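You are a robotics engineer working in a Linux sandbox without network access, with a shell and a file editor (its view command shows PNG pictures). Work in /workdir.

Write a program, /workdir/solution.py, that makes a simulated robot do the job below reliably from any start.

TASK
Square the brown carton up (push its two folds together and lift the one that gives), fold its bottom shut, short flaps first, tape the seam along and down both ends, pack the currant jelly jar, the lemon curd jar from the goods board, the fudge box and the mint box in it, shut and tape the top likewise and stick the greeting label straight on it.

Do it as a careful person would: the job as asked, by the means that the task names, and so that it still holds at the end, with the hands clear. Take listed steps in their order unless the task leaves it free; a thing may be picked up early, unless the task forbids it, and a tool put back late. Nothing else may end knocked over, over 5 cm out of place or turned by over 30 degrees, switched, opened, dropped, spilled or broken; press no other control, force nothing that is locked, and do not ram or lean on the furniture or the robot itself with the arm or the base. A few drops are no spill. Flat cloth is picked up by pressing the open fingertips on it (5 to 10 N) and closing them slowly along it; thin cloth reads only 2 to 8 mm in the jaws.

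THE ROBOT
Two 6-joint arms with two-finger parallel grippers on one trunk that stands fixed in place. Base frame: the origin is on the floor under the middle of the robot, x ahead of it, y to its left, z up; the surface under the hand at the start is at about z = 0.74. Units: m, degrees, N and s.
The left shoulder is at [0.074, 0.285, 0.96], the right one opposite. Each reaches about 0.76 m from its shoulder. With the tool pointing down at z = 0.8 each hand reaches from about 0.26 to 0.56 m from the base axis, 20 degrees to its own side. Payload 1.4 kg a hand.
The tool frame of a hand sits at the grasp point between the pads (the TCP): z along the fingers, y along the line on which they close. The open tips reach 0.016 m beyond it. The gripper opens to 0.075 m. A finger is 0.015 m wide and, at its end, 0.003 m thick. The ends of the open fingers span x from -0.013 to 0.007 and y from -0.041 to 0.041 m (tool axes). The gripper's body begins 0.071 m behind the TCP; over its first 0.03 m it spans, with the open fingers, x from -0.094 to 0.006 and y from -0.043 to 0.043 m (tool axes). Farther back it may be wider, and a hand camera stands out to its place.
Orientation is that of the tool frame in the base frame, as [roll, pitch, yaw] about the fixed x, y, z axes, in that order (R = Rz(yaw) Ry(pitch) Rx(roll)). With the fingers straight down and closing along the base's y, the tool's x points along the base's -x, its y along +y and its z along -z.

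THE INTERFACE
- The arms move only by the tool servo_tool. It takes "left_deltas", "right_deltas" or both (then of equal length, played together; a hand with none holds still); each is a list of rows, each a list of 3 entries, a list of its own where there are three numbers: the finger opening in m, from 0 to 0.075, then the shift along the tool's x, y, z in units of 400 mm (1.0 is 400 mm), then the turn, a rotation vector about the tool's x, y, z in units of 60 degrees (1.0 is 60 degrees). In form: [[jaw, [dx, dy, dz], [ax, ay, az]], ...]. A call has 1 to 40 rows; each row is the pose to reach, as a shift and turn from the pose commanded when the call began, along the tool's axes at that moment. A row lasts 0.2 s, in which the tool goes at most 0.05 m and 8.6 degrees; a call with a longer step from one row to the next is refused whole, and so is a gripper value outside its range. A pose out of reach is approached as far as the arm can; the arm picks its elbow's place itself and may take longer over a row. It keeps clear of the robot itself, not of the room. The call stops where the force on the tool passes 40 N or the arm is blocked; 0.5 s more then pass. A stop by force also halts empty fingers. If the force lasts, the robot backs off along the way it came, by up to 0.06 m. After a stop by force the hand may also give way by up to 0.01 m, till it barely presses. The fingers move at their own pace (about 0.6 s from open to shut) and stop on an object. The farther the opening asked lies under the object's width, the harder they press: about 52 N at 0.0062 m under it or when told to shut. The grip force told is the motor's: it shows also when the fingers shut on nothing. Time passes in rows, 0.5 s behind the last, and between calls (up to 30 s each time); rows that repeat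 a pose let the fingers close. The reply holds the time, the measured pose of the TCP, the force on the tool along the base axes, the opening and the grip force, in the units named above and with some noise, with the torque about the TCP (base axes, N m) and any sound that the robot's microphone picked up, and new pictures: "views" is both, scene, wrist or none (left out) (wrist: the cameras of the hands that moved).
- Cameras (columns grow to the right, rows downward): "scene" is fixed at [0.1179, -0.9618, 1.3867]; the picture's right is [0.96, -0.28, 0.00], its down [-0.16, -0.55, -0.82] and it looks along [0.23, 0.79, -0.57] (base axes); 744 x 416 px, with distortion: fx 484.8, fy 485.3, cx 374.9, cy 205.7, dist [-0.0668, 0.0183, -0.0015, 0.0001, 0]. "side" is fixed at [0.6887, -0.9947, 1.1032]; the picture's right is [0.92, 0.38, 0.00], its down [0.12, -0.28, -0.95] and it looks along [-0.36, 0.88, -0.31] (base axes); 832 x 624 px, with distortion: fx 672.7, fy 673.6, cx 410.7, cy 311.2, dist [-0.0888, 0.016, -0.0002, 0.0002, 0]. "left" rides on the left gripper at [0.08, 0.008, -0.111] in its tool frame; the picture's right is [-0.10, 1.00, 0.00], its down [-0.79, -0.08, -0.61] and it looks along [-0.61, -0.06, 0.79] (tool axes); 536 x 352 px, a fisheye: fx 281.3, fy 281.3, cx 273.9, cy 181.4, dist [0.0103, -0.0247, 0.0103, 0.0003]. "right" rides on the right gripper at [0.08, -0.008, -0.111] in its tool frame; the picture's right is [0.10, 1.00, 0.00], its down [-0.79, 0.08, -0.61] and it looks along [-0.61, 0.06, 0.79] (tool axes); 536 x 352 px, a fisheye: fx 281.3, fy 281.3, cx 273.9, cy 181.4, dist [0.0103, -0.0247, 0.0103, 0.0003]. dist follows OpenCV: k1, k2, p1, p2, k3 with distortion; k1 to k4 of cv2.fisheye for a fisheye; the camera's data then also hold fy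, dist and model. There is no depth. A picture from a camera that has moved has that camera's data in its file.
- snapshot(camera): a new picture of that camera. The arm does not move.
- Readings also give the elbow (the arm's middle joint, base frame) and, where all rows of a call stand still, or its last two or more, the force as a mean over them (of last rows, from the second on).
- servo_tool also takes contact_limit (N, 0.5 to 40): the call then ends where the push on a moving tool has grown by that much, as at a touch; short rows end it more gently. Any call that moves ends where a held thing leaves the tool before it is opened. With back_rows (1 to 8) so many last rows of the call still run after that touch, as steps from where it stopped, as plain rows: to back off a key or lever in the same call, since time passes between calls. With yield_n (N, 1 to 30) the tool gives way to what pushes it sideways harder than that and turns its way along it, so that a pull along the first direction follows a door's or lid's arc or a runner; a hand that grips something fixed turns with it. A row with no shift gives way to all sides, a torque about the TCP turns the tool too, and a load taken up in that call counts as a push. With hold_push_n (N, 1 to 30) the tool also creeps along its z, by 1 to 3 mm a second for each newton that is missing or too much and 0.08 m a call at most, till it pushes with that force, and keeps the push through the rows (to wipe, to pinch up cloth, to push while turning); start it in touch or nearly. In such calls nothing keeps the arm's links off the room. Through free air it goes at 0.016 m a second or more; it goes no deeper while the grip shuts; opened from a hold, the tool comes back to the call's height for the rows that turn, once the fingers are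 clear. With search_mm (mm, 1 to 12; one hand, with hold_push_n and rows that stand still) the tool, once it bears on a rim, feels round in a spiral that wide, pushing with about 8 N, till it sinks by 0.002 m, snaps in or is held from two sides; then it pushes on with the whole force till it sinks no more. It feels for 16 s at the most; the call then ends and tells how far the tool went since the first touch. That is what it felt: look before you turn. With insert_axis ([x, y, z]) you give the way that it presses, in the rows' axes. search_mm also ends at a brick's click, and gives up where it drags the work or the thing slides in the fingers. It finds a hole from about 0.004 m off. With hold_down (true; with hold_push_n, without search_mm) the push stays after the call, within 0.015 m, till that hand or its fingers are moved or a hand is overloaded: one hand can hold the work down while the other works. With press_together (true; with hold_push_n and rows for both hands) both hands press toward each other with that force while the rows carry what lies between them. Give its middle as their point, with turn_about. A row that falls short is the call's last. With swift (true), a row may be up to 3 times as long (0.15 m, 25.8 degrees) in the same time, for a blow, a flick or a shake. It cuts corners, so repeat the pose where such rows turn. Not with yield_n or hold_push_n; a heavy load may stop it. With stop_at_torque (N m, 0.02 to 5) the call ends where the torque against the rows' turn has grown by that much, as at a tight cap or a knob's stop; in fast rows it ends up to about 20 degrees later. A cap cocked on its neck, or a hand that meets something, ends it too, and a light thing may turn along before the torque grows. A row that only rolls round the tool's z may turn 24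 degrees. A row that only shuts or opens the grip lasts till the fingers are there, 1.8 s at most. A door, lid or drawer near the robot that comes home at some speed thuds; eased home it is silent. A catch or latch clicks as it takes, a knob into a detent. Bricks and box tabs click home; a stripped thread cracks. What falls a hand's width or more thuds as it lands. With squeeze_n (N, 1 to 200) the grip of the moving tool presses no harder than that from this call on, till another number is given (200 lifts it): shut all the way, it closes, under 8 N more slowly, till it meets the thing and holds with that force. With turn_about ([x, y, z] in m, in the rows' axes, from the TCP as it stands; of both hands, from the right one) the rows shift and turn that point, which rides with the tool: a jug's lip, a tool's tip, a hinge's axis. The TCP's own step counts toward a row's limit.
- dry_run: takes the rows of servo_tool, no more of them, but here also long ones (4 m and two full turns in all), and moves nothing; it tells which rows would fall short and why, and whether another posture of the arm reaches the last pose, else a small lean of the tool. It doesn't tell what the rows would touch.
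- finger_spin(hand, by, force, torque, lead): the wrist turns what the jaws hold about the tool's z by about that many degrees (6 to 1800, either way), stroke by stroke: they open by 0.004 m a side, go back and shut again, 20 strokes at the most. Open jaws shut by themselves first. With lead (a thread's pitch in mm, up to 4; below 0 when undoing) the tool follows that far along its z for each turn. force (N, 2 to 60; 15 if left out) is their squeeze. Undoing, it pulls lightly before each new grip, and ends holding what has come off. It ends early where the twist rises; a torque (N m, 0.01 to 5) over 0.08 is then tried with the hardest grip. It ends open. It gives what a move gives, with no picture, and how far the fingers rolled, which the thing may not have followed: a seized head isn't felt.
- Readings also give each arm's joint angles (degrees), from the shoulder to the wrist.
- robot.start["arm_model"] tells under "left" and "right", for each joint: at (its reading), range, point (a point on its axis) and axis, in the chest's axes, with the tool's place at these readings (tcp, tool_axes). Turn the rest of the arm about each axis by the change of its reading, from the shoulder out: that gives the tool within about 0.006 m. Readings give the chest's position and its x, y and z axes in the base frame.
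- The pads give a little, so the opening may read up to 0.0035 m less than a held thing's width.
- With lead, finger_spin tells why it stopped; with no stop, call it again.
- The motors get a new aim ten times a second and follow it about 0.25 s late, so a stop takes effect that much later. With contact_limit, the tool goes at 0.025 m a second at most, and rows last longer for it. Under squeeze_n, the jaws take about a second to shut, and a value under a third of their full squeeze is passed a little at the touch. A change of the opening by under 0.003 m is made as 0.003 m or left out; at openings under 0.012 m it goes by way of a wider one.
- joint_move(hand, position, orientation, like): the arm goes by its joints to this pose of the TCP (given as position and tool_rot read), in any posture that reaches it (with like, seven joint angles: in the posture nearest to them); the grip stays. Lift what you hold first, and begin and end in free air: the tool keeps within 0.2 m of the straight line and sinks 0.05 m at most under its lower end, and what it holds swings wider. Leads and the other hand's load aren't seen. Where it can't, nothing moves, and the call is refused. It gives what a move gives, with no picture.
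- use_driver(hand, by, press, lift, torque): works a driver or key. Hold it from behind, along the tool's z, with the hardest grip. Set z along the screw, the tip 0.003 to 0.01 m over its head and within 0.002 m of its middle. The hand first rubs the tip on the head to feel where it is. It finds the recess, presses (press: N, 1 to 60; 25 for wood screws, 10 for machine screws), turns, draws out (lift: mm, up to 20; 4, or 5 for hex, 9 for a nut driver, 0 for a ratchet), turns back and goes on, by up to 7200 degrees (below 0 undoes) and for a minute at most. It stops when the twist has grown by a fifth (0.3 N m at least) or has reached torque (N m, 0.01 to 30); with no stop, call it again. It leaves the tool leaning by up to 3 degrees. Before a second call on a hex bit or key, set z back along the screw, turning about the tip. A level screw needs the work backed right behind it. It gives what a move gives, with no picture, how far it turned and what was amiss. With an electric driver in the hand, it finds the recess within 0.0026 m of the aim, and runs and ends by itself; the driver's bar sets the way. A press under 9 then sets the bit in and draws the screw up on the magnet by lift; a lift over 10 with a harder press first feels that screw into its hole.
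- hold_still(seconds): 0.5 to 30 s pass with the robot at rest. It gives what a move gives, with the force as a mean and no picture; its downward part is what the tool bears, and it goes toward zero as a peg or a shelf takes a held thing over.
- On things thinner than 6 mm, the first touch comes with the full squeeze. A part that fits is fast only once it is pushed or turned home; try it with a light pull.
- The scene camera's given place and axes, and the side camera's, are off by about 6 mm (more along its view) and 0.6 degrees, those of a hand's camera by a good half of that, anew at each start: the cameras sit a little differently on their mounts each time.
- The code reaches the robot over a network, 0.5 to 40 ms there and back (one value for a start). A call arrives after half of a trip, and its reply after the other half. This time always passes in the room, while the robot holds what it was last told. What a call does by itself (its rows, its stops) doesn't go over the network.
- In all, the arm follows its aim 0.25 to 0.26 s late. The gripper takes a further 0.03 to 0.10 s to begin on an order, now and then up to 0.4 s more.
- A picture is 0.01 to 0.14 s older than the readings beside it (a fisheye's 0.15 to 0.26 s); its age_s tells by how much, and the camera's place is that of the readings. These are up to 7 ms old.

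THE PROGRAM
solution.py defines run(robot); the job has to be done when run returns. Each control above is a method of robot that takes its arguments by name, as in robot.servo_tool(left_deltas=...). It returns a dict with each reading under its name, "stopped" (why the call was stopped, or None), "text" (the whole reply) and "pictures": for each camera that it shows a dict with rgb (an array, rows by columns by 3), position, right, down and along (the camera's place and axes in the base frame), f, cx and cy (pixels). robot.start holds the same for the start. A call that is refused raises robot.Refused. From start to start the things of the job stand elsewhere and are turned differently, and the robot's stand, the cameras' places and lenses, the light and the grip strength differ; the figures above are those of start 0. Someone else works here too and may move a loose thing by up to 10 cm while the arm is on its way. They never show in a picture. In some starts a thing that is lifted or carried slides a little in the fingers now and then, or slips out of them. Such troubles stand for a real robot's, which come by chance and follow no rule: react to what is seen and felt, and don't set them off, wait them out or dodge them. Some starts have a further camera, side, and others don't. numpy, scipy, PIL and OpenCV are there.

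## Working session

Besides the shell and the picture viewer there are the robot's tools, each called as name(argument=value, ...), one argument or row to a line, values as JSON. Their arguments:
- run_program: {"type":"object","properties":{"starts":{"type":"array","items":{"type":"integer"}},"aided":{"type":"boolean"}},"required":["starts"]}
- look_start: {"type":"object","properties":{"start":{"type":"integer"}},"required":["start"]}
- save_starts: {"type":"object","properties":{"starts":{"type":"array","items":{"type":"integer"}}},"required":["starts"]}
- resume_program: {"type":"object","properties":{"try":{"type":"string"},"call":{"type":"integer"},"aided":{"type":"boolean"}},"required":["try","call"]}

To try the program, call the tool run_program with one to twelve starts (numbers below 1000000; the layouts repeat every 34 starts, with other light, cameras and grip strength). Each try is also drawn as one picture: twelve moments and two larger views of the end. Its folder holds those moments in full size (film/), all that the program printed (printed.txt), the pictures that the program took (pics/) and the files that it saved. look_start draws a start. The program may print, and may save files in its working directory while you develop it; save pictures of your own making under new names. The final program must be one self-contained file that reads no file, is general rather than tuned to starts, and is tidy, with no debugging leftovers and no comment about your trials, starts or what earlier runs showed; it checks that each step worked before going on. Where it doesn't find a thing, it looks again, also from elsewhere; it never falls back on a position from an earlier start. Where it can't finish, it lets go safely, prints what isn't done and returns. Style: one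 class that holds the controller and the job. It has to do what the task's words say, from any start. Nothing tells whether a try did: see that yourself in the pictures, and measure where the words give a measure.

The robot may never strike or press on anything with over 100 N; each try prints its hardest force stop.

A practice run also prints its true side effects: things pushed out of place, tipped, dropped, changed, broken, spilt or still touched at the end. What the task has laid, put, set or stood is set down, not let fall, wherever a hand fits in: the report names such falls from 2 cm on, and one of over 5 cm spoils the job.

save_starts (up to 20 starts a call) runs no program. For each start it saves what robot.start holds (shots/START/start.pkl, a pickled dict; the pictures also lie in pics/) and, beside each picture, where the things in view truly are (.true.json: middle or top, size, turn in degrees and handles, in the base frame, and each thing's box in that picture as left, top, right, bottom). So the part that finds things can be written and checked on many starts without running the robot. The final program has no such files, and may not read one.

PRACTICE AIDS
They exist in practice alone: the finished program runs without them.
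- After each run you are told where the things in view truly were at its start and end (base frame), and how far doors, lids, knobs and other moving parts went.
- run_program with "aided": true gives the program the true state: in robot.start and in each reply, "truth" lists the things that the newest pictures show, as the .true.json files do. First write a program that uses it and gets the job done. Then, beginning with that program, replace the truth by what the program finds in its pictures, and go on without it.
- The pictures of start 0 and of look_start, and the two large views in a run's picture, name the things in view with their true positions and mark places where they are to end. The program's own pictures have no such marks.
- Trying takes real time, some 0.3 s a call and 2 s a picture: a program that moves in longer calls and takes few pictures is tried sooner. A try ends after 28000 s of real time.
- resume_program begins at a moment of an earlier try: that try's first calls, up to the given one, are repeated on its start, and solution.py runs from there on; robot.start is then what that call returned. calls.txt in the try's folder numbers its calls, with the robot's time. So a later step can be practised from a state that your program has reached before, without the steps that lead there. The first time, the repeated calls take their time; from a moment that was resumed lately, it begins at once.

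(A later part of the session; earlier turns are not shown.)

```bash
cd /workdir && cat src/00_head.py src/90_run.py && cat dev/trial.py
```

```text
"""Erect, tape, pack, seal and label a carton with a two-armed robot.

All planning is done in true base coordinates. The joint readings carry constant offsets, which are
measured from overlapping pictures at the outset and are taken out of every reading and command.
"""
import itertools
import re
from types import SimpleNamespace

import cv2
import numpy as np
from scipy import sparse
from scipy.linalg import block_diag
from scipy.optimize import least_squares
from scipy.spatial.transform import Rotation

HANDS = ("left", "right")
SIDE = {"left": -1.0, "right": 1.0}
MATE = {"left": "right", "right": "left"}
TABLE = 0.74
EX, EY, UP = np.eye(3)
DOWN = np.diag([-1.0, 1.0, -1.0])

# The arm: link lengths (m), the forearm's crook, the TCP seen from the wrist's centre, joint ranges.
UPPER_ARM, FOREARM, WRIST, CROOK = 0.264, 0.2522, 0.074, np.radians(13.76)
SHOULDER_OUT, SHOULDER_Z = 0.02, 0.96
WRIST_TO_TCP = np.array([0.044, 0.0, 0.1662])
JOINT_RANGE = np.radians([[-148, 173], [-88, 118], [2, 175], [-88, 88], [2, 178], [-118, 118]])
WORKING_RANGE = np.radians([[-110, 120], [-88, 118], [30, 175], [-88, 88], [12, 168], [-118, 118]])
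JOINT_STIFFNESS = np.array([80.0, 80.0, 80.0, 10.0, 10.0, 10.0])
JOINT_FLEX = np.radians([0.0, 0.04, 0.04, 0.45, 0.9, 0.0])
JOINT_PLAY = np.radians([0.13, 0.04, 0.02, 0.02, 0.04, 0.03])
JOINT_LAG = np.radians([0.17, 0.45, 0.43, 0.33, 0.3, 0.3])
GREATEST_LEAD = np.array([0.082, np.radians(13.3)])
TIP, FINGERTIPS = 0.015, 14
ARM_DOUBT = np.r_[np.radians([1.5, 0.6, 0.6, 3, 3, 4]), [0.01] * 3, [0.015] * 3, [0.003, 0.003, 0.006], [0.005] * 3]
VIEW_DOUBT = np.array([0.0007] * 3 + [0.002] * 3)
OPEN = 0.075

REST = {"left": (-25, 5, 100, 55, 90, 0), "right": (-35, 5, 100, 55, 90, 0)}

# Postures (degrees) high over the table whose pictures overlap and tell the joints' offsets apart.
SURVEY = {
    "left": [(46, 22, 110, 69, 131, 6), (32, 29, 80, 73, 113, -91), (31, 22, 94, 48, 81, -92),
             (40, 10, 133, -16, 111, -95), (26, -20, 97, 74, 123, -64), (-33, 22, 116, 76, 45, -11),
             (21, 31, 87, 71, 85, 96), (37, -22, 110, 66, 57, 71), (13, 5, 138, -10, 71, 94)],
    "right": [(-35, 13, 128, 6, 47, 68), (-11, 33, 94, 68, 46, 89), (-15, 33, 82, 70, 101, 87),
              (-21, 25, 107, 76, 50, -22), (58, -32, 107, 76, 89, 91), (-19, -24, 103, 73, 120, -70),
              (-2, 12, 134, -11, 133, -76), (21, 7, 126, 12, 131, -91), (16, 33, 75, 70, 115, -84)],
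}


class Unfinished(Exception):
    """A step did not work and cannot be mended."""


def unit(v):
    v = np.asarray(v, float)
    return v / np.linalg.norm(v, axis=-1, keepdims=True)


def rotation(vector):
    return Rotation.from_rotvec(np.asarray(vector, float)).as_matrix()


def rotvec(matrix):
    return Rotation.from_matrix(matrix).as_rotvec()


def spin(axis, degrees):
    """Rotation about coordinate axis 0, 1 or 2; degrees may be an array."""
    a = np.radians(degrees)
    out = np.zeros(np.shape(a) + (3, 3))
    i, j = (axis + 1) % 3, (axis + 2) % 3
    out[..., axis, axis] = 1
    out[..., i, i] = out[..., j, j] = np.cos(a)
    out[..., j, i] = np.sin(a)
    out[..., i, j] = -np.sin(a)
    return out


def pose(position=(0, 0, 0), matrix=np.eye(3)):
    position, matrix = np.asarray(position, float), np.asarray(matrix, float)
    out = np.zeros(np.broadcast_shapes(position.shape[:-1], matrix.shape[:-2]) + (4, 4))
    out[..., :3, :3], out[..., :3, 3], out[..., 3, 3] = matrix, position, 1
    return out


def inverse(frame):
    return np.linalg.inv(frame)


def place(frame, points):
    """Points given in a frame, or in each of several frames, in the parent frame."""
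    points = np.asarray(points, float)
    shift = frame[..., :3, 3] if points.ndim == 1 else frame[..., None, :3, 3]
    return points @ np.swapaxes(frame[..., :3, :3], -1, -2) + shift


def shifted(frame, by):
    out = np.array(frame)
    out[..., :3, 3] += by
    return out


def backed(tool, by):
    """Tool poses drawn back along their fingers."""
    return shifted(tool, -by * tool[..., :3, 2])


def blend(a, b, t):
    turn = rotation(rotvec(b[:3, :3] @ a[:3, :3].T) * t)
    return pose(a[:3, 3] + (b[:3, 3] - a[:3, 3]) * t, turn @ a[:3, :3])


def aim(z, x):
    """Tool axes with the fingers along z and the flat side as near to x as that allows."""
    z = unit(z)
    y = unit(np.cross(z, x))
    return np.stack([np.cross(y, z), y, np.broadcast_to(z, y.shape)], -1)


def attitude(yaw=0.0, pitch=0.0, roll=0.0, lean=0.0):
    """Tool axes: fingers down, pitched toward the heading yaw, leaned sideways, rolled about themselves."""
    return spin(2, yaw) @ spin(1, -np.asarray(pitch)) @ spin(0, lean) @ DOWN @ spin(2, roll)


def tip_at(point, axes):
    """Tool pose that has the fingertips at a point."""
    return pose(np.asarray(point, float) - TIP * axes[..., 2], axes)


def heading(v):
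    return np.degrees(np.arctan2(v[1], v[0]))


def wrap(degrees, period=360.0):
    return (degrees + period / 2) % period - period / 2


def options(*values):
    """All combinations of some values, one array for each."""
    return np.array(np.meshgrid(*values, indexing="ij"), float).reshape(len(values), -1)


def lattice(*values):
    return options(*values).T


def block(frame, size, rounding=0.0, seamless=()):
    """A box about a frame, its upright edges rounded; at its seamless ends (1, -1 along z) no edge shows."""
    return SimpleNamespace(frame=frame, half=np.asarray(size, float) / 2, rounding=rounding, seamless=seamless)


def brick(centre, size):
    return block(pose(centre), size)


def disc(centre, diameter, height):
    return block(pose(centre), [diameter, diameter, height], diameter / 2)


STANCES = attitude(*options(np.arange(-180, 180, 15), np.arange(5, 66, 10), np.arange(-180, 180, 30)))

# A colour has a hue where its tones, less those of the table's wood, give over 1 with these weights.
HUES = {"red": (3.3, 0, 0), "yellow": (0, -2.5, 0), "green": (-2.5, -1.5, 0), "blue": (-0.8, 1.6, 0),
        "white": (0, 1.5, 3)}
JAR = [disc([0, 0, 0.035], 0.0515, 0.0705), disc([0, 0, 0.071], 0.044, 0.002)]
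BOX = [brick([0, 0, 0.021], [0.05, 0.07, 0.042]), brick([0, 0, 0.0418], [0.042, 0.034, 0.0006])]
BOARD = 0.008
ROLLER, ROLLER_RADIUS = np.array([0.1055, -0.06, 0.029]), 0.013
GUN_BALLS = np.array([(0.028 * np.cos(a), 0.028 * np.sin(a), 0.029, 0.03) for a in np.radians(np.arange(0, 360, 60))]
                     + [(0.065, -0.035, 0.029, 0.03), (0.1055, -0.06, 0.042, 0.015), (0.1055, -0.06, 0.016, 0.015)]
                     + [(x, -0.025, 0.029, 0.02) for x in (-0.12, -0.15, -0.175)])

# Each thing's parts about the middle of its foot, points of a telling hue, and the turn that leaves it alike.
SHAPES = {
    "tape gun": ([disc([0, 0, 0.029], 0.108, 0.048), disc([0, 0, 0.029], 0.074, 0.051),
                  disc(ROLLER, 0.026, 0.052), brick([-0.124, -0.025, 0.029], [0.127, 0.021, 0.031])],
                 [("red", (0.022, 0, 0.055)), ("red", (-0.022, 0, 0.055)), ("red", (-0.125, -0.025, 0.04))], 360),
    "label": ([brick([0, 0, 0.0745], [0.114, 0.076, 0.001])],
              [("red", (0.047, 0.031, 0.075)), ("white", (0.028, 0, 0.075)), ("white", (-0.032, 0, 0.075))], 180),
    "fudge box": (BOX, [("green", (0, 0.026, 0.04)), ("green", (0, -0.026, 0.04))], 180),
    "mint box": (BOX, [("blue", (0, 0.026, 0.04)), ("blue", (0, -0.026, 0.04))], 180),
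    "currant jelly jar": (JAR, [("red", (0, 0, 0.02))], 0),
    "lemon curd jar": (JAR, [("yellow", (0, 0, 0.025))], 0),
    "goods board": ([brick([0, 0, BOARD / 2], [0.18, 0.18, BOARD])], [], 90),
}
GOODS = ("currant jelly jar", "lemon curd jar", "fudge box", "mint box")

# The hand just fits into the carton, upright and with its camera outside. For each of the goods: the hand's place in the
# carton's frame, its camera's heading, its lean, and how far off the middle it holds the thing.
SLOTS = dict(zip(GOODS, [(-0.071, 0.001, 177, 0, 0), (-0.01, 0.041, 107, 0, 0),
                         (0.076, -0.027, 0, -17, 0.015), (0.068, 0.023, 0, 14, 0.006)]))

# The carton's frame: x along the seam toward the right wall, y toward the front wall, z toward the top.
LENGTH, WIDTH, HEIGHT, CARD, FLAP = 0.21, 0.15, 0.101, 0.0035, 0.076
HINGE = {"left": 0.047, "right": 0.047, "front": 0.0515, "back": 0.0515}
OPPOSITE = {"left": "right", "right": "left", "front": "back", "back": "front"}
ENDS = {"bottom": -1, "top": 1}
FLAT, SPRUNG, RELAXED, SHUT = 88.0, 15.0, 7.0, 0.0528
GRIPPED, SETTING_TIME = 55, 15
SURE = 0.45
HOLDING, STEADYING = 8.5, 12.0
SEAM_END, END_WALL, FIRST_LEAN, LAST_LEAN = 0.097, LENGTH / 2 + CARD + ROLLER_RADIUS, 15, 50

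# Where, with either end up, and at what heading of the seam both arms reach the carton best and keep apart.
WORK_PLACE, WORK_HEADING = {"bottom": (0.43, -0.145), "top": (0.445, -0.195)}, {"bottom": 138, "top": 131}


class CartonPacker:
    """The controller and the job."""

    def __init__(self, robot):
        self.robot = robot
        self.reply = robot.start
        self.base = {h: np.array([0.06, -0.3 * SIDE[h], 0.0]) for h in HANDS}
        self.offset = {h: np.zeros(6) for h in HANDS}
        self.stand = {h: np.eye(4) for h in HANDS}
        self.load = {h: None for h in HANDS}
        self.sense = {h: np.zeros(6) for h in HANDS}
        self.push = {h: np.zeros(3) for h in HANDS}
        self.bearing = {h: TIP * UP for h in HANDS}
        self.sent = {h: self.read_pose(h) for h in HANDS}
        self.goal = {h: self.joints(h) for h in HANDS}
        self.trim = {h: np.zeros(6) for h in HANDS}
        self.jaw = {h: OPEN for h in HANDS}
        self.sounds = []
        self.mount = {}
        self.fixed = {}
        self.wood = {}
        self.at = {}
        self.packed = ()
        self.tacked = ()
        self.taped = ()
        self.gun_home = None
        self.shear = FLAT
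        self.bends = {key: 0.0 for key in itertools.product(ENDS, HINGE)}
        self.obstacles = {
            "table": block(pose([0.6, 0, TABLE - 0.1]), [0.9, 2.0, 0.2]),
            "plate": block(pose([0.04, 0, 0.851]), [0.264, 1.0, 0.076]),
            "left shoulder": block(pose(self.base["left"] + 0.92 * UP), [0.15, 0.15, 0.16], 0.075),
            "right shoulder": block(pose(self.base["right"] + 0.92 * UP), [0.15, 0.15, 0.16], 0.075),
            "mast": block(pose([0.0, 0, 1.3]), [0.07, 0.07, 0.9], 0.035),
        }


    # ------------------------------------------------------------------ the job

    def look_around(self):
        """Calibrate the arms and cameras and find all things."""
        views = self.survey()
        points = self.calibrate(views)
        self.take_stock([view for view in views if view.name in HANDS], points)

    def steps(self):
        return [("looking over the table", self.look_around),
                ("squaring the carton", self.square),
                ("standing it bottom up", lambda: self.bring("bottom", 0.02, 7)),
                ("folding its bottom", lambda: self.fold("bottom")),
                ("taping its bottom", lambda: self.tape("bottom")),
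                ("turning it over", self.turn_over),
                *((f"packing the {name}", lambda name=name: self.pack(name)) for name in GOODS),
                ("folding its top", lambda: self.fold("top")),
                ("taping its top", lambda: self.tape("top")),
                ("sticking the label on", self.stick_label),
                ("putting the tape gun back", self.return_gun),
                ("taking the hands clear", lambda: self.rest(*HANDS))]

    def let_go(self):
        """Draw both hands off the work, set down what they bear where they took it, and take them clear."""
        for hand in HANDS[::-1]:
            back, up = options([0, 0.03, 0.06], [0, 0.03, 0.06, 0.09])
            tool = self.aimed(hand)
            tools = pose(tool[:3, 3] + np.outer(up, UP) - np.outer(back, tool[:3, 2]), tool[:3, :3])
            clear = tools[self.choose(hand, tools[:, None], 0.05 * np.hypot(back, up), 0.03)[0]]
            if self.load[hand] is None:
                self.leave(hand, min(self.width(hand) + 0.02, OPEN) if self.width(hand) > 0.001 else 0, clear)
            else:
                self.lean(**{hand: 0 * UP})
                self.line(**{hand: clear})
        for hand in HANDS:
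            if self.load[hand] is not None:
                self.put_down(hand, self.at[self.load[hand].name], min(self.width(hand) + 0.025, OPEN))
        self.rest(*HANDS)

    def recover(self):
        """Let go, and measure the carton anew: it may have slid, tipped, sheared or opened its flaps."""
        if "goods board" not in self.at:
            return self.let_go()
        frame, end = self.at["carton"], "top" if "bottom" in self.taped else "bottom"
        long, short = ([(end, side) for side in sides if self.bends[end, side] > 0 and end not in self.tacked]
                       for sides in (("front", "back"), ("left", "right")))
        self.bends.update({key: min(self.bends[key], 48) for key in long})
        if all(load is None or load.name != "carton" for load in self.load.values()):
            self.note("carton", frame)
        self.let_go()
        tipped = [self.tipped(frame, k) for k in (1, 2, 3) if end == "top" and not self.packed]
        self.inspect(frame, 14 * (not self.tacked), long or short, tipped)

    def attempt(self, name, step):
        """Try a step a few times; says whether it was done."""
        for tries in range(5):
            try:
                if tries:
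                    self.recover()
                step()
                return True
            except (Unfinished, ValueError, self.robot.Refused) as trouble:
                self.report(name, trouble)
        return False

    @staticmethod
    def report(name, trouble):
        print(f"Trouble in {name}: {trouble}.")

    def run(self):
        steps = self.steps()
        while steps and self.attempt(*steps[0]):
            steps.pop(0)
        if steps:
            try:
                self.let_go()
            except (Unfinished, ValueError, self.robot.Refused) as trouble:
                self.report("letting go", trouble)
            print("Not done: " + "; ".join(name for name, _ in steps) + ".")
        else:
            print("The carton is packed, taped and labelled.")

"runs the job's steps with checkpoints and compares what is seen with the truth"
import sys;sys.path.insert(0,'/workdir/dev')
from exp import *
from paper import true_frame,TN
import time,traceback
def fmt(v,k=1):return '['+' '.join(f'{x:.0f}' for x in np.ravel(v)*k)+']'
T0=time.time()
class Trial(X):
    last_fit=0;cap=2000;verbose=();seen={}
    def say(s,*a,quiet=False):
        a=(f"[{s.robot.n}] {s.reply['time']:.0f}s"+(f" real {time.time()-T0:.0f} cpu {time.process_time():.0f}" if a[0]=='CK' else ''),*a)
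        print(*a,file=open('log.txt','a'))
        if not quiet:print(*a)
    def snap(s,n):
        v=super().snap(n);s.seen={**s.seen,**s.robot.truth};return v
    def true_carton(s):
        t=s.seen;a=[t[k]['now'] if 'back' not in k else 180-t[k]['now'] for k in t if k.endswith('wall')];sh=90-a[0] if a else s.shear
        A,B,bends=[],[],{}
        for k in HINGE:
            n='brown carton'+('' if k=='front' else f' {k} wall')
            if n in t:A.append(s.wall(k,sh)[0][:3,3]);B.append(t[n]['centre'])
            for e in ENDS:
                f=t.get(f'brown carton {k} {e} flap')
                if f:F=s.flap(e,k,f['now'],sh);A+=[F[:3,3],place(F,[0,0,.038])];B+=[f['pivot'],f['centre']];bends[e,k]=f['now']
        if len(A)<4:return None
        A,B=np.array(A),np.array(B);R=Rotation.align_vectors(B-B.mean(0),A-A.mean(0))[0].as_matrix();F=pose(B.mean(0)-R@A.mean(0),R)
        if F[:3,0]@s.at['carton'][:3,0]<0:F=F@pose(matrix=spin(2,180));bends={(e,OPPOSITE[k]):v for (e,k),v in bends.items()}
        return F,sh,bends
    def compare(s,tag,F=None):
        T=s.true_carton();F=s.at['carton'] if F is None else F
        if T is None:return s.say(tag,'no truth')
        calm=np.abs((F-T[0])[:3,3]).max()<.009 and np.linalg.norm(rotvec(F[:3,:3]@T[0][:3,:3].T))<.05 and s.last_fit>.45 and tag.endswith(('(1)','(2)')) and tag.startswith(('pack','lower_in','crease','fold'))
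        s.say(tag,fmt(F[:3,3],1e3),round(heading(F[:3,0])),'err',fmt((F-T[0])[:3,3],1e3),fmt(np.degrees(rotvec(F[:3,:3]@T[0][:3,:3].T))),f'shear {s.shear:.0f}/{T[1]:.0f} fit {s.last_fit:.2f}',
              ' '.join(f'{e[0]}{k[0]}{s.bends[e,k]:.0f}/{v:.0f}' for (e,k),v in T[2].items() if (abs(v)>4 or s.bends[e,k]) and not (e=='bottom' and s.at['carton'][2,2]>-.5 and v>85)),quiet=calm)
    def inspect(s,expected,*a,**k):
        s.seen={};k0=getattr(s,'looks',0);V=[];snap=s.snap
        s.snap=lambda n:V.append(snap(n)) or V[-1]
        before=dict(shear=s.shear,bends=dict(s.bends),obstacles=dict(s.obstacles))
        try:return super().inspect(expected,*a,**k)
        finally:
            del s.snap;s.compare(f'{sys._getframe(1).f_code.co_name}({len(V)})')
            for v in V:v.fields={}
            pickle.dump(dict(V=V,expected=expected,a=a,k=k,before=before,truth=s.true_carton(),got=s.at['carton']),open(f'look{s.robot.n}.pkl','wb'))
    def locate(s,name,*a):
        s.seen={};F=super().locate(name,*a);s.check(name);return F
    def report(s,name,e):
        s.say('TROUBLE',name,repr(e),[f'{f.name}:{f.lineno}' for f in traceback.extract_tb(e.__traceback__)[1:]]);s.ck(f'trouble{s.robot.n}')
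    def confirm(s,views,name,frame,*a):
        F=super().confirm(views,name,frame,*a)
        if frame is not None:
            e=''
            if TN.get(name,name) in s.seen and name!='carton':
                T=true_frame(s.seen,name);G=frame if F is None else F;e=f"err{fmt((G-T)[:2,3],1e3)} {wrap(heading(G[:3,0])-heading(T[:3,0]),SHAPES[name][2] or 1):.0f}"
            s.say('confirm',name,len(views),f'fit {s.fits:.2f}','NO' if F is None else 'moved'+fmt((F-frame)[:2,3],1e3),e,quiet=F is not None)
        return F
    def match(s,*a,**k):
        r=super().match(*a,**k);s.fits=r[1];return r
    def check(s,name):
        if TN.get(name,name) in s.seen:
            T=true_frame(s.seen,name);F=s.at[name];s.say('found',name,fmt(F[:2,3],1e3),'err',fmt((F-T)[:2,3],1e3),round(wrap(heading(F[:3,0])-heading(T[:3,0]),SHAPES[name][2] or 1)))
    def look_around(s):
        s.seen=dict(s.robot.truth);super().look_around();s.compare('flat')
        pickle.dump(dict(edge=s.edge,leaflet=s.obstacles.get('leaflet'),at=s.at,T=s.seen),open('room.pkl','wb'))
    def play(s,paths,**k):
        if s.reply['time']>s.cap:raise TimeoutError
        heard=len(s.sounds);r=super().play(paths,**k);f=sys._getframe(1)
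        while f.f_code.co_name in('line','lean','grip','play'):f=f.f_back
        while f.f_code.co_name in('sweep','go','roll','dab','bear','stamp','<genexpr>') :f=f.f_back
        s.say(f'{f.f_code.co_name}:{f.f_lineno}',*[f"{h[0]}{fmt(s.point(h,s.bearing[h]),1e3)} e{fmt(s.miss(h),1e3)} o{np.linalg.norm((s.sent[h]-s.read_pose(h))[:3,3])*1e3:.0f}/{np.degrees(np.linalg.norm(rotvec(s.sent[h][:3,:3]@s.read_pose(h)[:3,:3].T))):.0f} r{np.degrees(np.linalg.norm(rotvec(s.tool(h)[:3,:3]@s.aimed(h)[:3,:3].T))):.0f} w{s.width(h)*1e3:.1f}" for h in paths],*s.sounds[heard:],'' if r else 'STOP '+str(s.reply['stopped']),quiet=r and f.f_code.co_name not in s.verbose)
        return r
    def ck(s,name):
        d={k:v for k,v in s.__dict__.items() if k not in('robot','verbose')};d['n']=s.robot.n;d['truth']=s.robot.truth
        pickle.dump(d,open(name+'.pkl','wb'));s.say('CK',name,quiet=True)
def trial(robot,ck=None,stop=99,verbose=(),cls=Trial):
    me=os.getcwd().split('_start')[-1]
    if isinstance(ck,dict):ck=ck[int(me)];ck=f"{ck.split('/')[0]}_start{me}/{ck.split('/')[1]}"
    import shutil;shutil.copy('/workdir/dev/packer.py','packer_copy.txt');b=cls(robot,ck);b.verbose=verbose
    for k,(name,step) in list(enumerate(b.steps()))[int(ck.split('/s')[-1])+1 if ck else 0:stop+1]:
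        try:
            if not b.attempt(name,step):raise Unfinished('given up')
        except Exception as e:
            b.say('FAILED',name,repr(e),[f'{f.name}:{f.lineno}' for f in traceback.extract_tb(e.__traceback__)[1:]]);b.ck('failed');break
        b.ck(f's{k}')
    return b
```

```bash
cd /workdir && cat src/55_scene.py src/60_see.py src/72_carry.py
```

```text
    # ------------------------------------------------------------------ the things on the table

    def parts(self, name):
        return list(self.plates(self.shear, self.bends).values()) if name == "carton" else SHAPES[name][0]

    def forget(self, name):
        """A thing that is in the hand, or gone, is no obstacle."""
        self.obstacles = {key: box for key, box in self.obstacles.items() if not key.startswith(name)}

    def note(self, name, frame):
        """Record where a thing stands."""
        self.forget(name)
        self.at[name] = frame
        parts = self.plates(self.shear, self.bends) if name == "carton" else dict(enumerate(self.parts(name)))
        if name == "tape gun":
            parts["frame"] = block(pose([0.06, -0.035, 0.029], spin(2, -25)), [0.12, 0.05, 0.058])
        if name == "label":
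            self.obstacles["feeder"] = block(frame @ pose([0.0255, 0, 0.037]), [0.118, 0.12, 0.074])
        self.obstacles.update(zip((f"{name} {key}" for key in parts), self.posed(parts.values(), frame)))

    def search(self, views, name, frame, reach, turns=None):
        """The best place for a thing within reach of a frame, or None where the pictures do not show it."""
        parts, hues, period = SHAPES.get(name, (self.parts(name), [], 360))
        places = self.likely_places(views, parts, frame, reach, period / 2 if turns is None else turns)
        if name == "label":
            places += [(at @ pose(matrix=spin(2, 180)), score) for at, score in places]
        taken = [at[:2, 3] for other, at in self.at.items() if other not in (name, "carton", "goods board")]
        rated = [(score ** 2 * min(share + 0.1, 0.4), at) for at, score in places
                 if all(np.linalg.norm(at[:2, 3] - spot) > 0.045 for spot in taken)
                 for share in [min(self.hue_share(views, at, hues))] if share > 0.1]
        return max(rated, key=lambda pair: pair[0])[1] if rated else None

    def confirm(self, views, name, frame, reach=0.012):
        """A thing's exact frame if it stands within reach of the given one, else None."""
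        if frame is None:
            return None
        parts, hues, period = SHAPES.get(name, (self.parts(name), [], 360))
        frame, fit = self.match(views, name, parts, frame, reach, 500 * reach * (period > 0))
        return frame if fit > (0.33 if max(self.hue_share(views, frame, hues)) > 0.1 else 0.6) else None

    def take_stock(self, views, points):
        """Find the table's edge, the leaflet and all the things of the job."""
        wood = self.grid(pose(TABLE * UP), (0.35, 0.65), (-0.6, 0.3), 0.01)
        for hand in HANDS:
            samples = [self.resample(view, wood) for view in views if view.name == hand]
            self.wood[hand] = np.median(np.vstack([self.tones(rgb[seen]) for rgb, seen in samples]), 0)
        nearest = np.sort(points[self.on_table(points, True), 0])[2]
        rim = self.grid(pose(TABLE * UP), (nearest - 0.07, nearest + 0.03), (-0.6, 0.2), 0.003)
        self.edge = rim[self.level_field(views, rim)[2:-6, :, 0].mean(1).argmax() + 2, 0, 0]
        self.obstacles["table"] = brick([self.edge + 0.5, 0, TABLE - 0.1], [1.0, 2.0, 0.2])
        self.note_leaflet(points)
        for name in ("tape gun", "label", "fudge box", "mint box", "currant jelly jar", "lemon curd jar", "carton"):
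            start = pose([0.5, -0.15, TABLE + BOARD * (name in GOODS)])
            if name == "carton":
                start = self.lying(start)
            for spot in (None, (0.4, 0.15), (0.4, -0.4), (0.6, 0.1), (0.55, -0.25), (0.3, -0.1)):
                if spot:
                    views = views + [self.lookout("left" if spot[1] > -0.15 else "right", np.r_[spot, TABLE])]
                frame = self.search(views, name, start, (0.35, 0.6))
                frame = self.confirm(views, name, frame, 0.005)
                if frame is not None:
                    self.note(name, frame)
                    break
            else:
                raise Unfinished(f"the {name} is not found")
        middle = pose(np.r_[np.mean([self.at[name][:2, 3] for name in GOODS], 0), TABLE], self.at["mint box"][:3, :3])
        self.note("goods board", self.match(views, "goods board", self.parts("goods board"), middle, 0.008, 3)[0])

    def note_leaflet(self, points):
        """The leaflet is the largest leaning plane among the points above the table."""
        points = points[(np.abs(points - [0.75, -0.3, TABLE + 0.17]) < [0.3, 0.4, 0.15]).all(1)]
        if len(points) < 30:
            return
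        a, b, c = points[np.random.default_rng(0).integers(len(points), size=(3, 500))]
        normals = unit(np.cross(b - a, c - a) + 1e-9 * UP)
        inside = (np.abs(((points - a[:, None]) * normals[:, None]).sum(-1)) < 0.003) & (np.abs(normals[:, 2:]) < 0.8)
        points = points[inside[inside.sum(1).argmax()]]
        normal = np.linalg.svd(points - points.mean(0))[2][2]
        face = pose(points.mean(0), aim(normal * np.sign(normal[2]), UP))
        low, high = np.percentile(place(inverse(face), points)[:, 1], [3, 97])
        middle = [(TABLE + 0.12 - face[2, 3]) / face[2, 0], (low + high) / 2, -0.05]
        self.obstacles["leaflet"] = block(face @ pose(middle), [0.38, max(high - low + 0.12, 0.47), 0.1])

    def lookout(self, hand, target, distance=0.3, steepness=60, earlier=(), dip=20):
        """Take a picture of a point from a clear posture, as unlike the earlier ones as can be."""
        azimuth = heading(target - self.base[hand])
        axes = attitude(*np.meshgrid(azimuth + np.arange(-75, 76, 15), np.arange(-45, 61, 15),
                                     np.arange(-120, 121, 30))).reshape(-1, 3, 3)
        sight = np.tile(axes @ spin(1, -dip)[:, 2], (2, 1))
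        away = np.repeat([distance, 1.25 * distance], len(axes))
        eyes = target - away[:, None] * sight
        tools = pose(eyes - np.tile(axes @ self.mount[hand][:3, 3], (2, 1)), np.tile(axes, (2, 1, 1)))
        effort = np.abs(self.solve(hand, tools)[0] - self.goal[hand]).max(1)
        cost = (np.degrees(np.arcsin(-sight[:, 2])) - steepness) ** 2 / 40000 + 0.1 * (away - distance) + 0.004 * effort
        for view in earlier:
            cost = cost + 0.05 * np.maximum(sight @ unit(target - view.frame[:3, 3]) - 0.6, 0)
        best = self.choose(hand, tools[:, None], cost, enough=0.045, jaw=0)[0]
        self.go(hand, tools[best], 0, hold=2)
        return self.snap(hand)

    def locate(self, name, hand, steepness=60):
        """Look a thing up afresh; it may have been moved."""
        views, last = [], self.at[name]
        for attempt in range(5):
            spot = last[:3, 3] + 0.04 * UP - (0.04 * last[:3, 0] if name == "tape gun" else 0)
            views.append(self.lookout(hand, spot, 0.25 + 0.05 * min(attempt, 2), steepness, views))
            frame = self.confirm(views, name, last)
            if frame is None and attempt:
                levels = {last[2, 3]} | ({TABLE, TABLE + BOARD} if name in GOODS else set())
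                found = [self.search(views, name, shifted(last, (z - last[2, 3]) * UP), 0.1 + 0.03 * attempt)
                         for z in levels]
                frame = next((f for f in (self.confirm(views, name, at, 0.008) for at in found) if f is not None), None)
            if frame is not None:
                self.note(name, frame)
                return frame
        raise Unfinished(f"the {name} is not found again")

    def reach_for(self, name, plan, jaw, back):
        """Bring an open hand just short of a thing and look that it is still there: the plan, made exact."""
        for attempt in range(4):
            frame, chosen = self.at[name], plan()
            hand, near = chosen.hand, backed(frame @ chosen.grip, back)
            self.make_way(hand, near)
            self.go(hand, near, jaw)
            self.settle(hand)
            seen = self.confirm([self.snap(hand)], name, frame, 0.008)
            if seen is not None:
                self.note(name, seen)
                return chosen
            if np.abs(self.locate(name, hand) - frame)[:2, 3].max() < 0.005 and attempt:
                self.go(hand, near, jaw)
                self.settle(hand)
                return chosen
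        raise Unfinished(f"the {name} is not where the hand looks for it")

    # ------------------------------------------------------------------ the carton's shape

    @staticmethod
    def wall(side, shear):
        """A wall's frame (x along it, y outward, z toward the top) in the carton's, and its length."""
        sign, slant = 1 if side in ("front", "right") else -1, spin(2, shear)
        if side in ("front", "back"):
            middle, out, length = sign * WIDTH / 2 * slant[:, 1], sign * EY, LENGTH
        else:
            middle, out, length = sign * LENGTH / 2 * EX, sign * slant[:, 0], WIDTH
        return pose(middle + CARD / 2 * out, np.stack([np.cross(out, UP), out, UP], 1)), length

    def flap(self, end, side, angle, shear):
        """A flap's frame (x along its hinge, y outward, z toward its rim) in the carton's."""
        wall = self.wall(side, shear)[0] @ pose(matrix=spin(1, 90 - 90 * ENDS[end]))
        return wall @ pose(HINGE[side] * UP, spin(0, angle))

    def plates(self, shear, bends):
        """The carton's walls and flaps by name, in its own frame."""
        plates = {}
        for side in HINGE:
            wall, length = self.wall(side, shear)
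            plates[side] = block(wall, [length, CARD, 2 * HINGE[side]], 0, [ENDS[e] for e in ENDS if abs(bends[e, side]) < 15])
            for end in ENDS:
                middle = self.flap(end, side, bends[end, side], shear) @ pose(FLAP / 2 * UP)
                plates[f"{end} {side}"] = block(middle, [length - 0.004, CARD, FLAP], 0, [-1])
        return plates

    def lying(self, frame, shear=FLAT):
        """The carton's frame when it lies on its front wall, with the seam along a frame's x."""
        height = TABLE + CARD + WIDTH / 2 * np.cos(np.radians(shear))
        return pose(np.r_[frame[:2, 3], height], spin(2, heading(frame[:3, 0])) @ spin(0, -90))

    def agreement(self, views, parts, others=(), blur=0.001):
        """How much of the outline of some parts the pictures show."""
        points, ways = self.outline(parts)
        total = 0.0
        for view in views:
            seen, across = self.sighted(view, points, ways, list(parts) + list(others) + self.occluders("carton"))
            if seen.any():
                total += (self.support(view, points[None, seen], across, blur) - 0.1).sum()
        return total

    def sheared(self, frame, shear):
        """The carton's frame at another shear; a carton that lies keeps its lowest wall in place."""
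        moved = (spin(2, self.shear) - spin(2, shear))[:, 1] * WIDTH / 2
        return frame @ pose(moved * np.round(-frame[2, 1]))

    def size_up(self, views, frame, reach=0.005, slack=0, flaps=()):
        """Fit the carton's place, its shear within some slack and some flaps' bends: its frame and how well it fits."""
        def fitted(shear, finest):
            parts = list(self.plates(shear, self.bends).values())
            return self.match(views, "carton", parts, self.sheared(frame, shear), reach, 400 * reach, finest) + (shear,)

        for step, finest in ((7, 0.011), (2, 0.003)):
            shears = np.unique(np.clip(self.shear + step * np.arange(-(slack // step), slack // step + 1), -45, FLAT))
            frame, fit, self.shear = max((fitted(shear, finest) for shear in shears), key=lambda found: found[1])
            reach, slack = min(reach, 0.006), min(slack, 4)
            for key in flaps:
                name = " ".join(key)
                others = self.posed([p for k, p in self.plates(self.shear, self.bends).items() if k != name], frame)
                angles = np.arange(-12, 100, 4) if step > 2 else self.bends[key] + np.arange(-5, 6)
                self.bends[key] = max(angles, key=lambda angle: self.agreement(
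                    views, self.posed([self.plates(self.shear, {**self.bends, key: angle})[name]], frame), others,
                    0.0002 * step) - 0.03 * abs(angle - self.bends[key]))
        return fitted(self.shear, 0.0015)[:2]

    def recognise(self, views, guesses, slack, flaps):
        """Take the carton's place and shape from pictures, near one of some frames if need be; False if unsure."""
        shape = self.shear, self.bends

        def sized_up(frame, reach):
            self.shear, self.bends = shape[0], dict(shape[1])
            return self.size_up(views, frame, reach, slack, flaps) + (self.shear, self.bends)

        found = [sized_up(guesses[0], 0.025)]
        if found[0][1] < SURE + 0.15:
            shapes = [list(self.plates(shape[0] + more, shape[1]).values()) for more in ((0, -12, 12) if slack else (0,))]
            places = [self.match(views, "carton", parts, at, 0.015, 6, 0.016) for guess in guesses for parts in shapes
                      for at, _ in self.likely_places(views, parts, guess, 0.15, 90)[:8]]
            found += [sized_up(at, 0.015) for at, _ in sorted(places, key=lambda pair: -pair[1])[:3]]
        frame, fit, self.shear, self.bends = max(found, key=lambda entry: entry[1])
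        self.last_fit = fit
        sure = fit > SURE - 0.08 * (np.abs(frame - guesses[0]) < [0.09, 0.09, 0.09, 0.015]).all()
        if sure:
            self.note("carton", frame)
        else:
            self.shear, self.bends = shape
        return sure

    def inspect(self, expected, slack=0, flaps=(), otherwise=()):
        """Measure the carton from fresh pictures; it may have slid, tipped or been moved."""
        views = []
        self.note("carton", expected)
        for attempt in range(3):
            for hand in (h for h in HANDS if self.load[h] is None):
                views.append(self.lookout(hand, expected[:3, 3], 0.35 + 0.03 * attempt, 54, views, 27))
            views += [self.snap("scene")] if attempt == 1 else []
            if self.recognise(views, [expected, *otherwise], slack + 21 * attempt * (slack > 0), flaps):
                return
        raise Unfinished("the carton is not as it should be")

    # ------------------------------------------------------------------ carrying the empty carton

    def work_places(self, end, taping=False):
        """Frames of the standing carton, that end up, at which both arms can work on it, and what each costs."""
        xy = WORK_PLACE[end] + lattice(np.arange(-0.06, 0.061, 0.01), np.arange(-0.2, 0.13, 0.01))
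        x, y = (xy - WORK_PLACE[end]).T
        yaws = WORK_HEADING[end] + 105 * y
        spots = pose(np.insert(xy, 2, TABLE + 0.02, 1), spin(2, yaws))
        needed = np.vstack([lattice([-0.15, 0.15], np.linspace(-0.09, 0.09, 7), [0.02]),
                            lattice(np.linspace(-0.11, 0.11, 7), [-0.15, 0.1], [-0.015])])
        room = self.room(place(spots, needed), ("carton", "tape gun") + self.packed)
        cramped = np.minimum(x, 0) * (end == "top")
        best = np.argmin(np.hypot(2 * x - 0.6 * np.minimum(y, 0) * (end == "bottom"), y - cramped) + 8 * np.maximum(0.02 - room, 0)
                         + 8 * np.maximum(self.edge + 0.115 - xy[:, 0], 0))
        centre = np.r_[xy[best], TABLE + (0.127 if end == "bottom" else SHUT)]
        yaw = yaws[best] + 300 * cramped[best] * (not taping)
        return [(pose(centre, spin(2, yaw + turn + half) @ spin(0, 90 - 90 * ENDS[end])), 0.0002 * abs(turn))
                for turn in (0, -10, 10, 25, 45, -30, 65, -55, 90) for half in (0, 180)]

    def flap_grips(self, side, reach=(0.052,), slants=np.arange(-70, 71, 10)):
        """Tool poses, in a flap's frame, that take it by its faces, and the choices that they stand for."""
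        half = self.wall(side, 0)[1] / 2 - 0.02
        choice = options(np.linspace(-half, half, 7), reach, slants, [0, 180])
        along, reach, slant, roll = choice
        return tip_at(np.c_[along, 0 * along, reach], spin(1, slant) @ DOWN @ spin(2, roll)), choice

    def plan_carry(self, frame, targets):
        """How to take the carton by a flap and set it down at the best of some frames with their costs."""
        plates, plans = self.plates(self.shear, self.bends).values(), []
        for side in HINGE:
            grips, (along, _, slant, _) = self.flap_grips(side, [0.05])
            flap, later = (self.flap("bottom", side, self.bends["bottom", side], s) for s in (self.shear, min(self.shear, RELAXED)))
            fit = np.minimum(self.fitting(flap @ grips, plates, 0.04), 0.01)
            grips, along, fit = grips[fit > 0.003], along[fit > 0.003], fit[fit > 0.003]
            rim = place(frame @ flap, FLAP * UP)
            swivels = [0] if abs((frame @ flap)[2, 0]) < 0.8 else [0, -12, 12, -24, 24]
            swung = pose(rim, spin(2, swivels)) @ pose(-rim) @ frame
            taken, grips = (swung[:, None] @ flap @ grips).reshape(-1, 4, 4), later @ grips
            steps = np.stack([backed(taken, 0.045), taken, shifted(taken, 0.04 * UP)], 1)
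            cramped = np.maximum(0.01 - self.room(place(swung, self.outline(plates, 0.03)[0])), 0)
            cost = ((0.00012 + cramped)[:, None] * np.abs(swivels)[:, None] + 0.05 * np.abs(along)).ravel()
            for hand in HANDS:
                ends = np.array([[at @ grips, shifted(at @ grips, 0.02 * UP)] for at, _ in targets])
                ease = np.minimum(self.solve(hand, ends)[1].min(1), 10) * 0.001
                prices = np.array([price for _, price in targets])
                goal = np.argmax(ease - prices[:, None] - (ease < 0.003), 0)
                enough = np.minimum(fit, 2 * ease[goal, np.arange(len(grips))])
                total = cost + np.tile(prices[goal], len(swivels))
                best, worth = self.choose(hand, steps, total, np.tile(enough, len(swivels)), jaw=0.05,
                                          ignore=["carton"], other=False)
                swivel, k = swivels[best // len(grips)], best % len(grips)
                plans.append(SimpleNamespace(hand=hand, side=side, tool=taken[best], grip=grips[k], swivel=swivel,
                                             target=targets[goal[k]][0], worth=worth, merit=worth - total[best]))
        return max(plans, key=lambda plan: plan.merit)

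    def off_flap(self, hand, tool, end, side):
        """The nearest pose, along the fingers or toward the rim, at which a hand is clear of a flap."""
        flap = self.obstacles[f"carton {end} {side}"]
        ways = unit(np.outer([0, 1, 2, 3], flap.frame[:3, 2]) - np.outer([3, 2, 1, 0], tool[:3, 2]))
        shifts = (np.arange(0.03, 0.1, 0.008)[:, None, None] * ways).reshape(-1, 3)
        tools = pose(tool[:3, 3] + shifts, tool[:3, :3])
        off = np.minimum(self.fitting(tools, [flap], 0), 0.012)
        return tools[self.choose(hand, tools[:, None], 0.05 * np.linalg.norm(shifts, axis=1), off, jaw=0.03, other=False)[0]]

    def take_flap(self, hand, tool, end, side, jaw):
        """Grip a flap by its faces; where the fingers shut on something else, let go and say False."""
        near = self.off_flap(hand, tool, end, side)
        self.go(hand, near, jaw)
        self.settle(hand)
        if self.line(**{hand: tool}, speed=0.05):
            self.settle(hand, within=0.004, tries=1)
            if jaw > 0.04:
                self.grip(hand, 0, squeeze_n=20)
            if 0.0013 < self.grip(hand, 0, squeeze_n=200) < 0.005:
                return True
        self.leave(hand, jaw, near)
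        return False

    def grasp(self, hand, tool, width, squeeze, back):
        """Move an open hand on to a pose and shut it; where it does not hold that width, draw back and say False."""
        jaw = self.jaw[hand]
        if self.line(**{hand: tool}, speed=0.06):
            self.settle(hand, within=0.003, tries=1)
            if np.linalg.norm(self.miss(hand)) < 0.009 and abs(self.grip(hand, 0, squeeze_n=squeeze) - width) < 0.005:
                return True
        self.leave(hand, jaw, backed(tool, back))
        return False

    def leave(self, hand, jaw, clear):
        """Open the fingers and draw them away to a pose."""
        self.load[hand], self.bearing[hand] = None, TIP * UP
        self.grip(hand, jaw, push={hand: 0 * UP})
        self.line(**{hand: clear}, speed=0.08)

    def carry(self, targets):
        """Take the empty carton by a flap and stand it at one of some frames."""
        frame = self.at["carton"]
        plan = self.plan_carry(frame, targets)
        hand, goal, relaxed = plan.hand, plan.target @ plan.grip, min(self.shear, RELAXED)
        self.rest(MATE[hand])
        if not self.take_flap(hand, plan.tool, "bottom", plan.side, 0.06 if plan.swivel else 0.04):
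            return self.inspect(frame, slack=14)
        corners = lattice([-0.095, 0, 0.095], [-0.066, 0, 0.066], [-0.115, -0.04, 0.04, 0.115])
        self.take("carton", hand, inverse(plan.grip), 0.1, np.c_[corners, 0 * corners[:, 0] + 0.012])
        self.line(**{hand: shifted(plan.tool, 0.04 * UP)}, speed=0.05)
        self.go(hand, shifted(goal, 0.02 * UP), speed=0.15)
        self.settle(hand, within=0.004, tries=1)
        self.line(**{hand: goal}, speed=0.03)
        self.shear = relaxed
        self.note("carton", plan.target)
        self.load[hand] = None
        self.leave(hand, 0.035, self.off_flap(hand, goal, "bottom", plan.side))
        self.inspect(plan.target, slack=14)

    def take(self, name, hand, in_hand, mass, balls, centre=(0, 0, 0)):
        """Record that a hand bears a thing: its frame in the tool's, its mass and balls that cover it."""
        self.forget(name)
        self.load[hand] = SimpleNamespace(name=name, frame=in_hand, mass=mass, centre=place(in_hand, centre),
                                          balls=np.c_[place(in_hand, balls[:, :3]), balls[:, 3]], width=self.width(hand))

    def bring(self, end, within=0.02, degrees=3.5, taping=False):
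        """Stand the carton, that end up, where both arms can work on it, its x axis to the left."""
        for attempt in range(6):
            targets = self.work_places(end, taping)
            frame, best = self.at["carton"], targets[0][0]
            if (frame[2, 2] * ENDS[end] > 0.9 and np.linalg.norm(frame[:2, 3] - best[:2, 3]) < within * (1 + attempt / 4)
                    and abs(wrap(heading(frame[:3, 0]) - heading(best[:3, 0]), 180)) < degrees * (1 + attempt / 4)):
                break
            if max(self.bends["bottom", side] for side in HINGE) > 30:
                self.shove(best)
            else:
                self.carry(targets)
        else:
            raise Unfinished("the carton cannot be stood where it is to be worked on")
        if frame[:3, 0] @ best[:3, 0] < 0:
            self.bends = {(e, OPPOSITE[side]): bend for (e, side), bend in self.bends.items()}
            self.note("carton", frame @ pose(matrix=spin(2, 180)))
```

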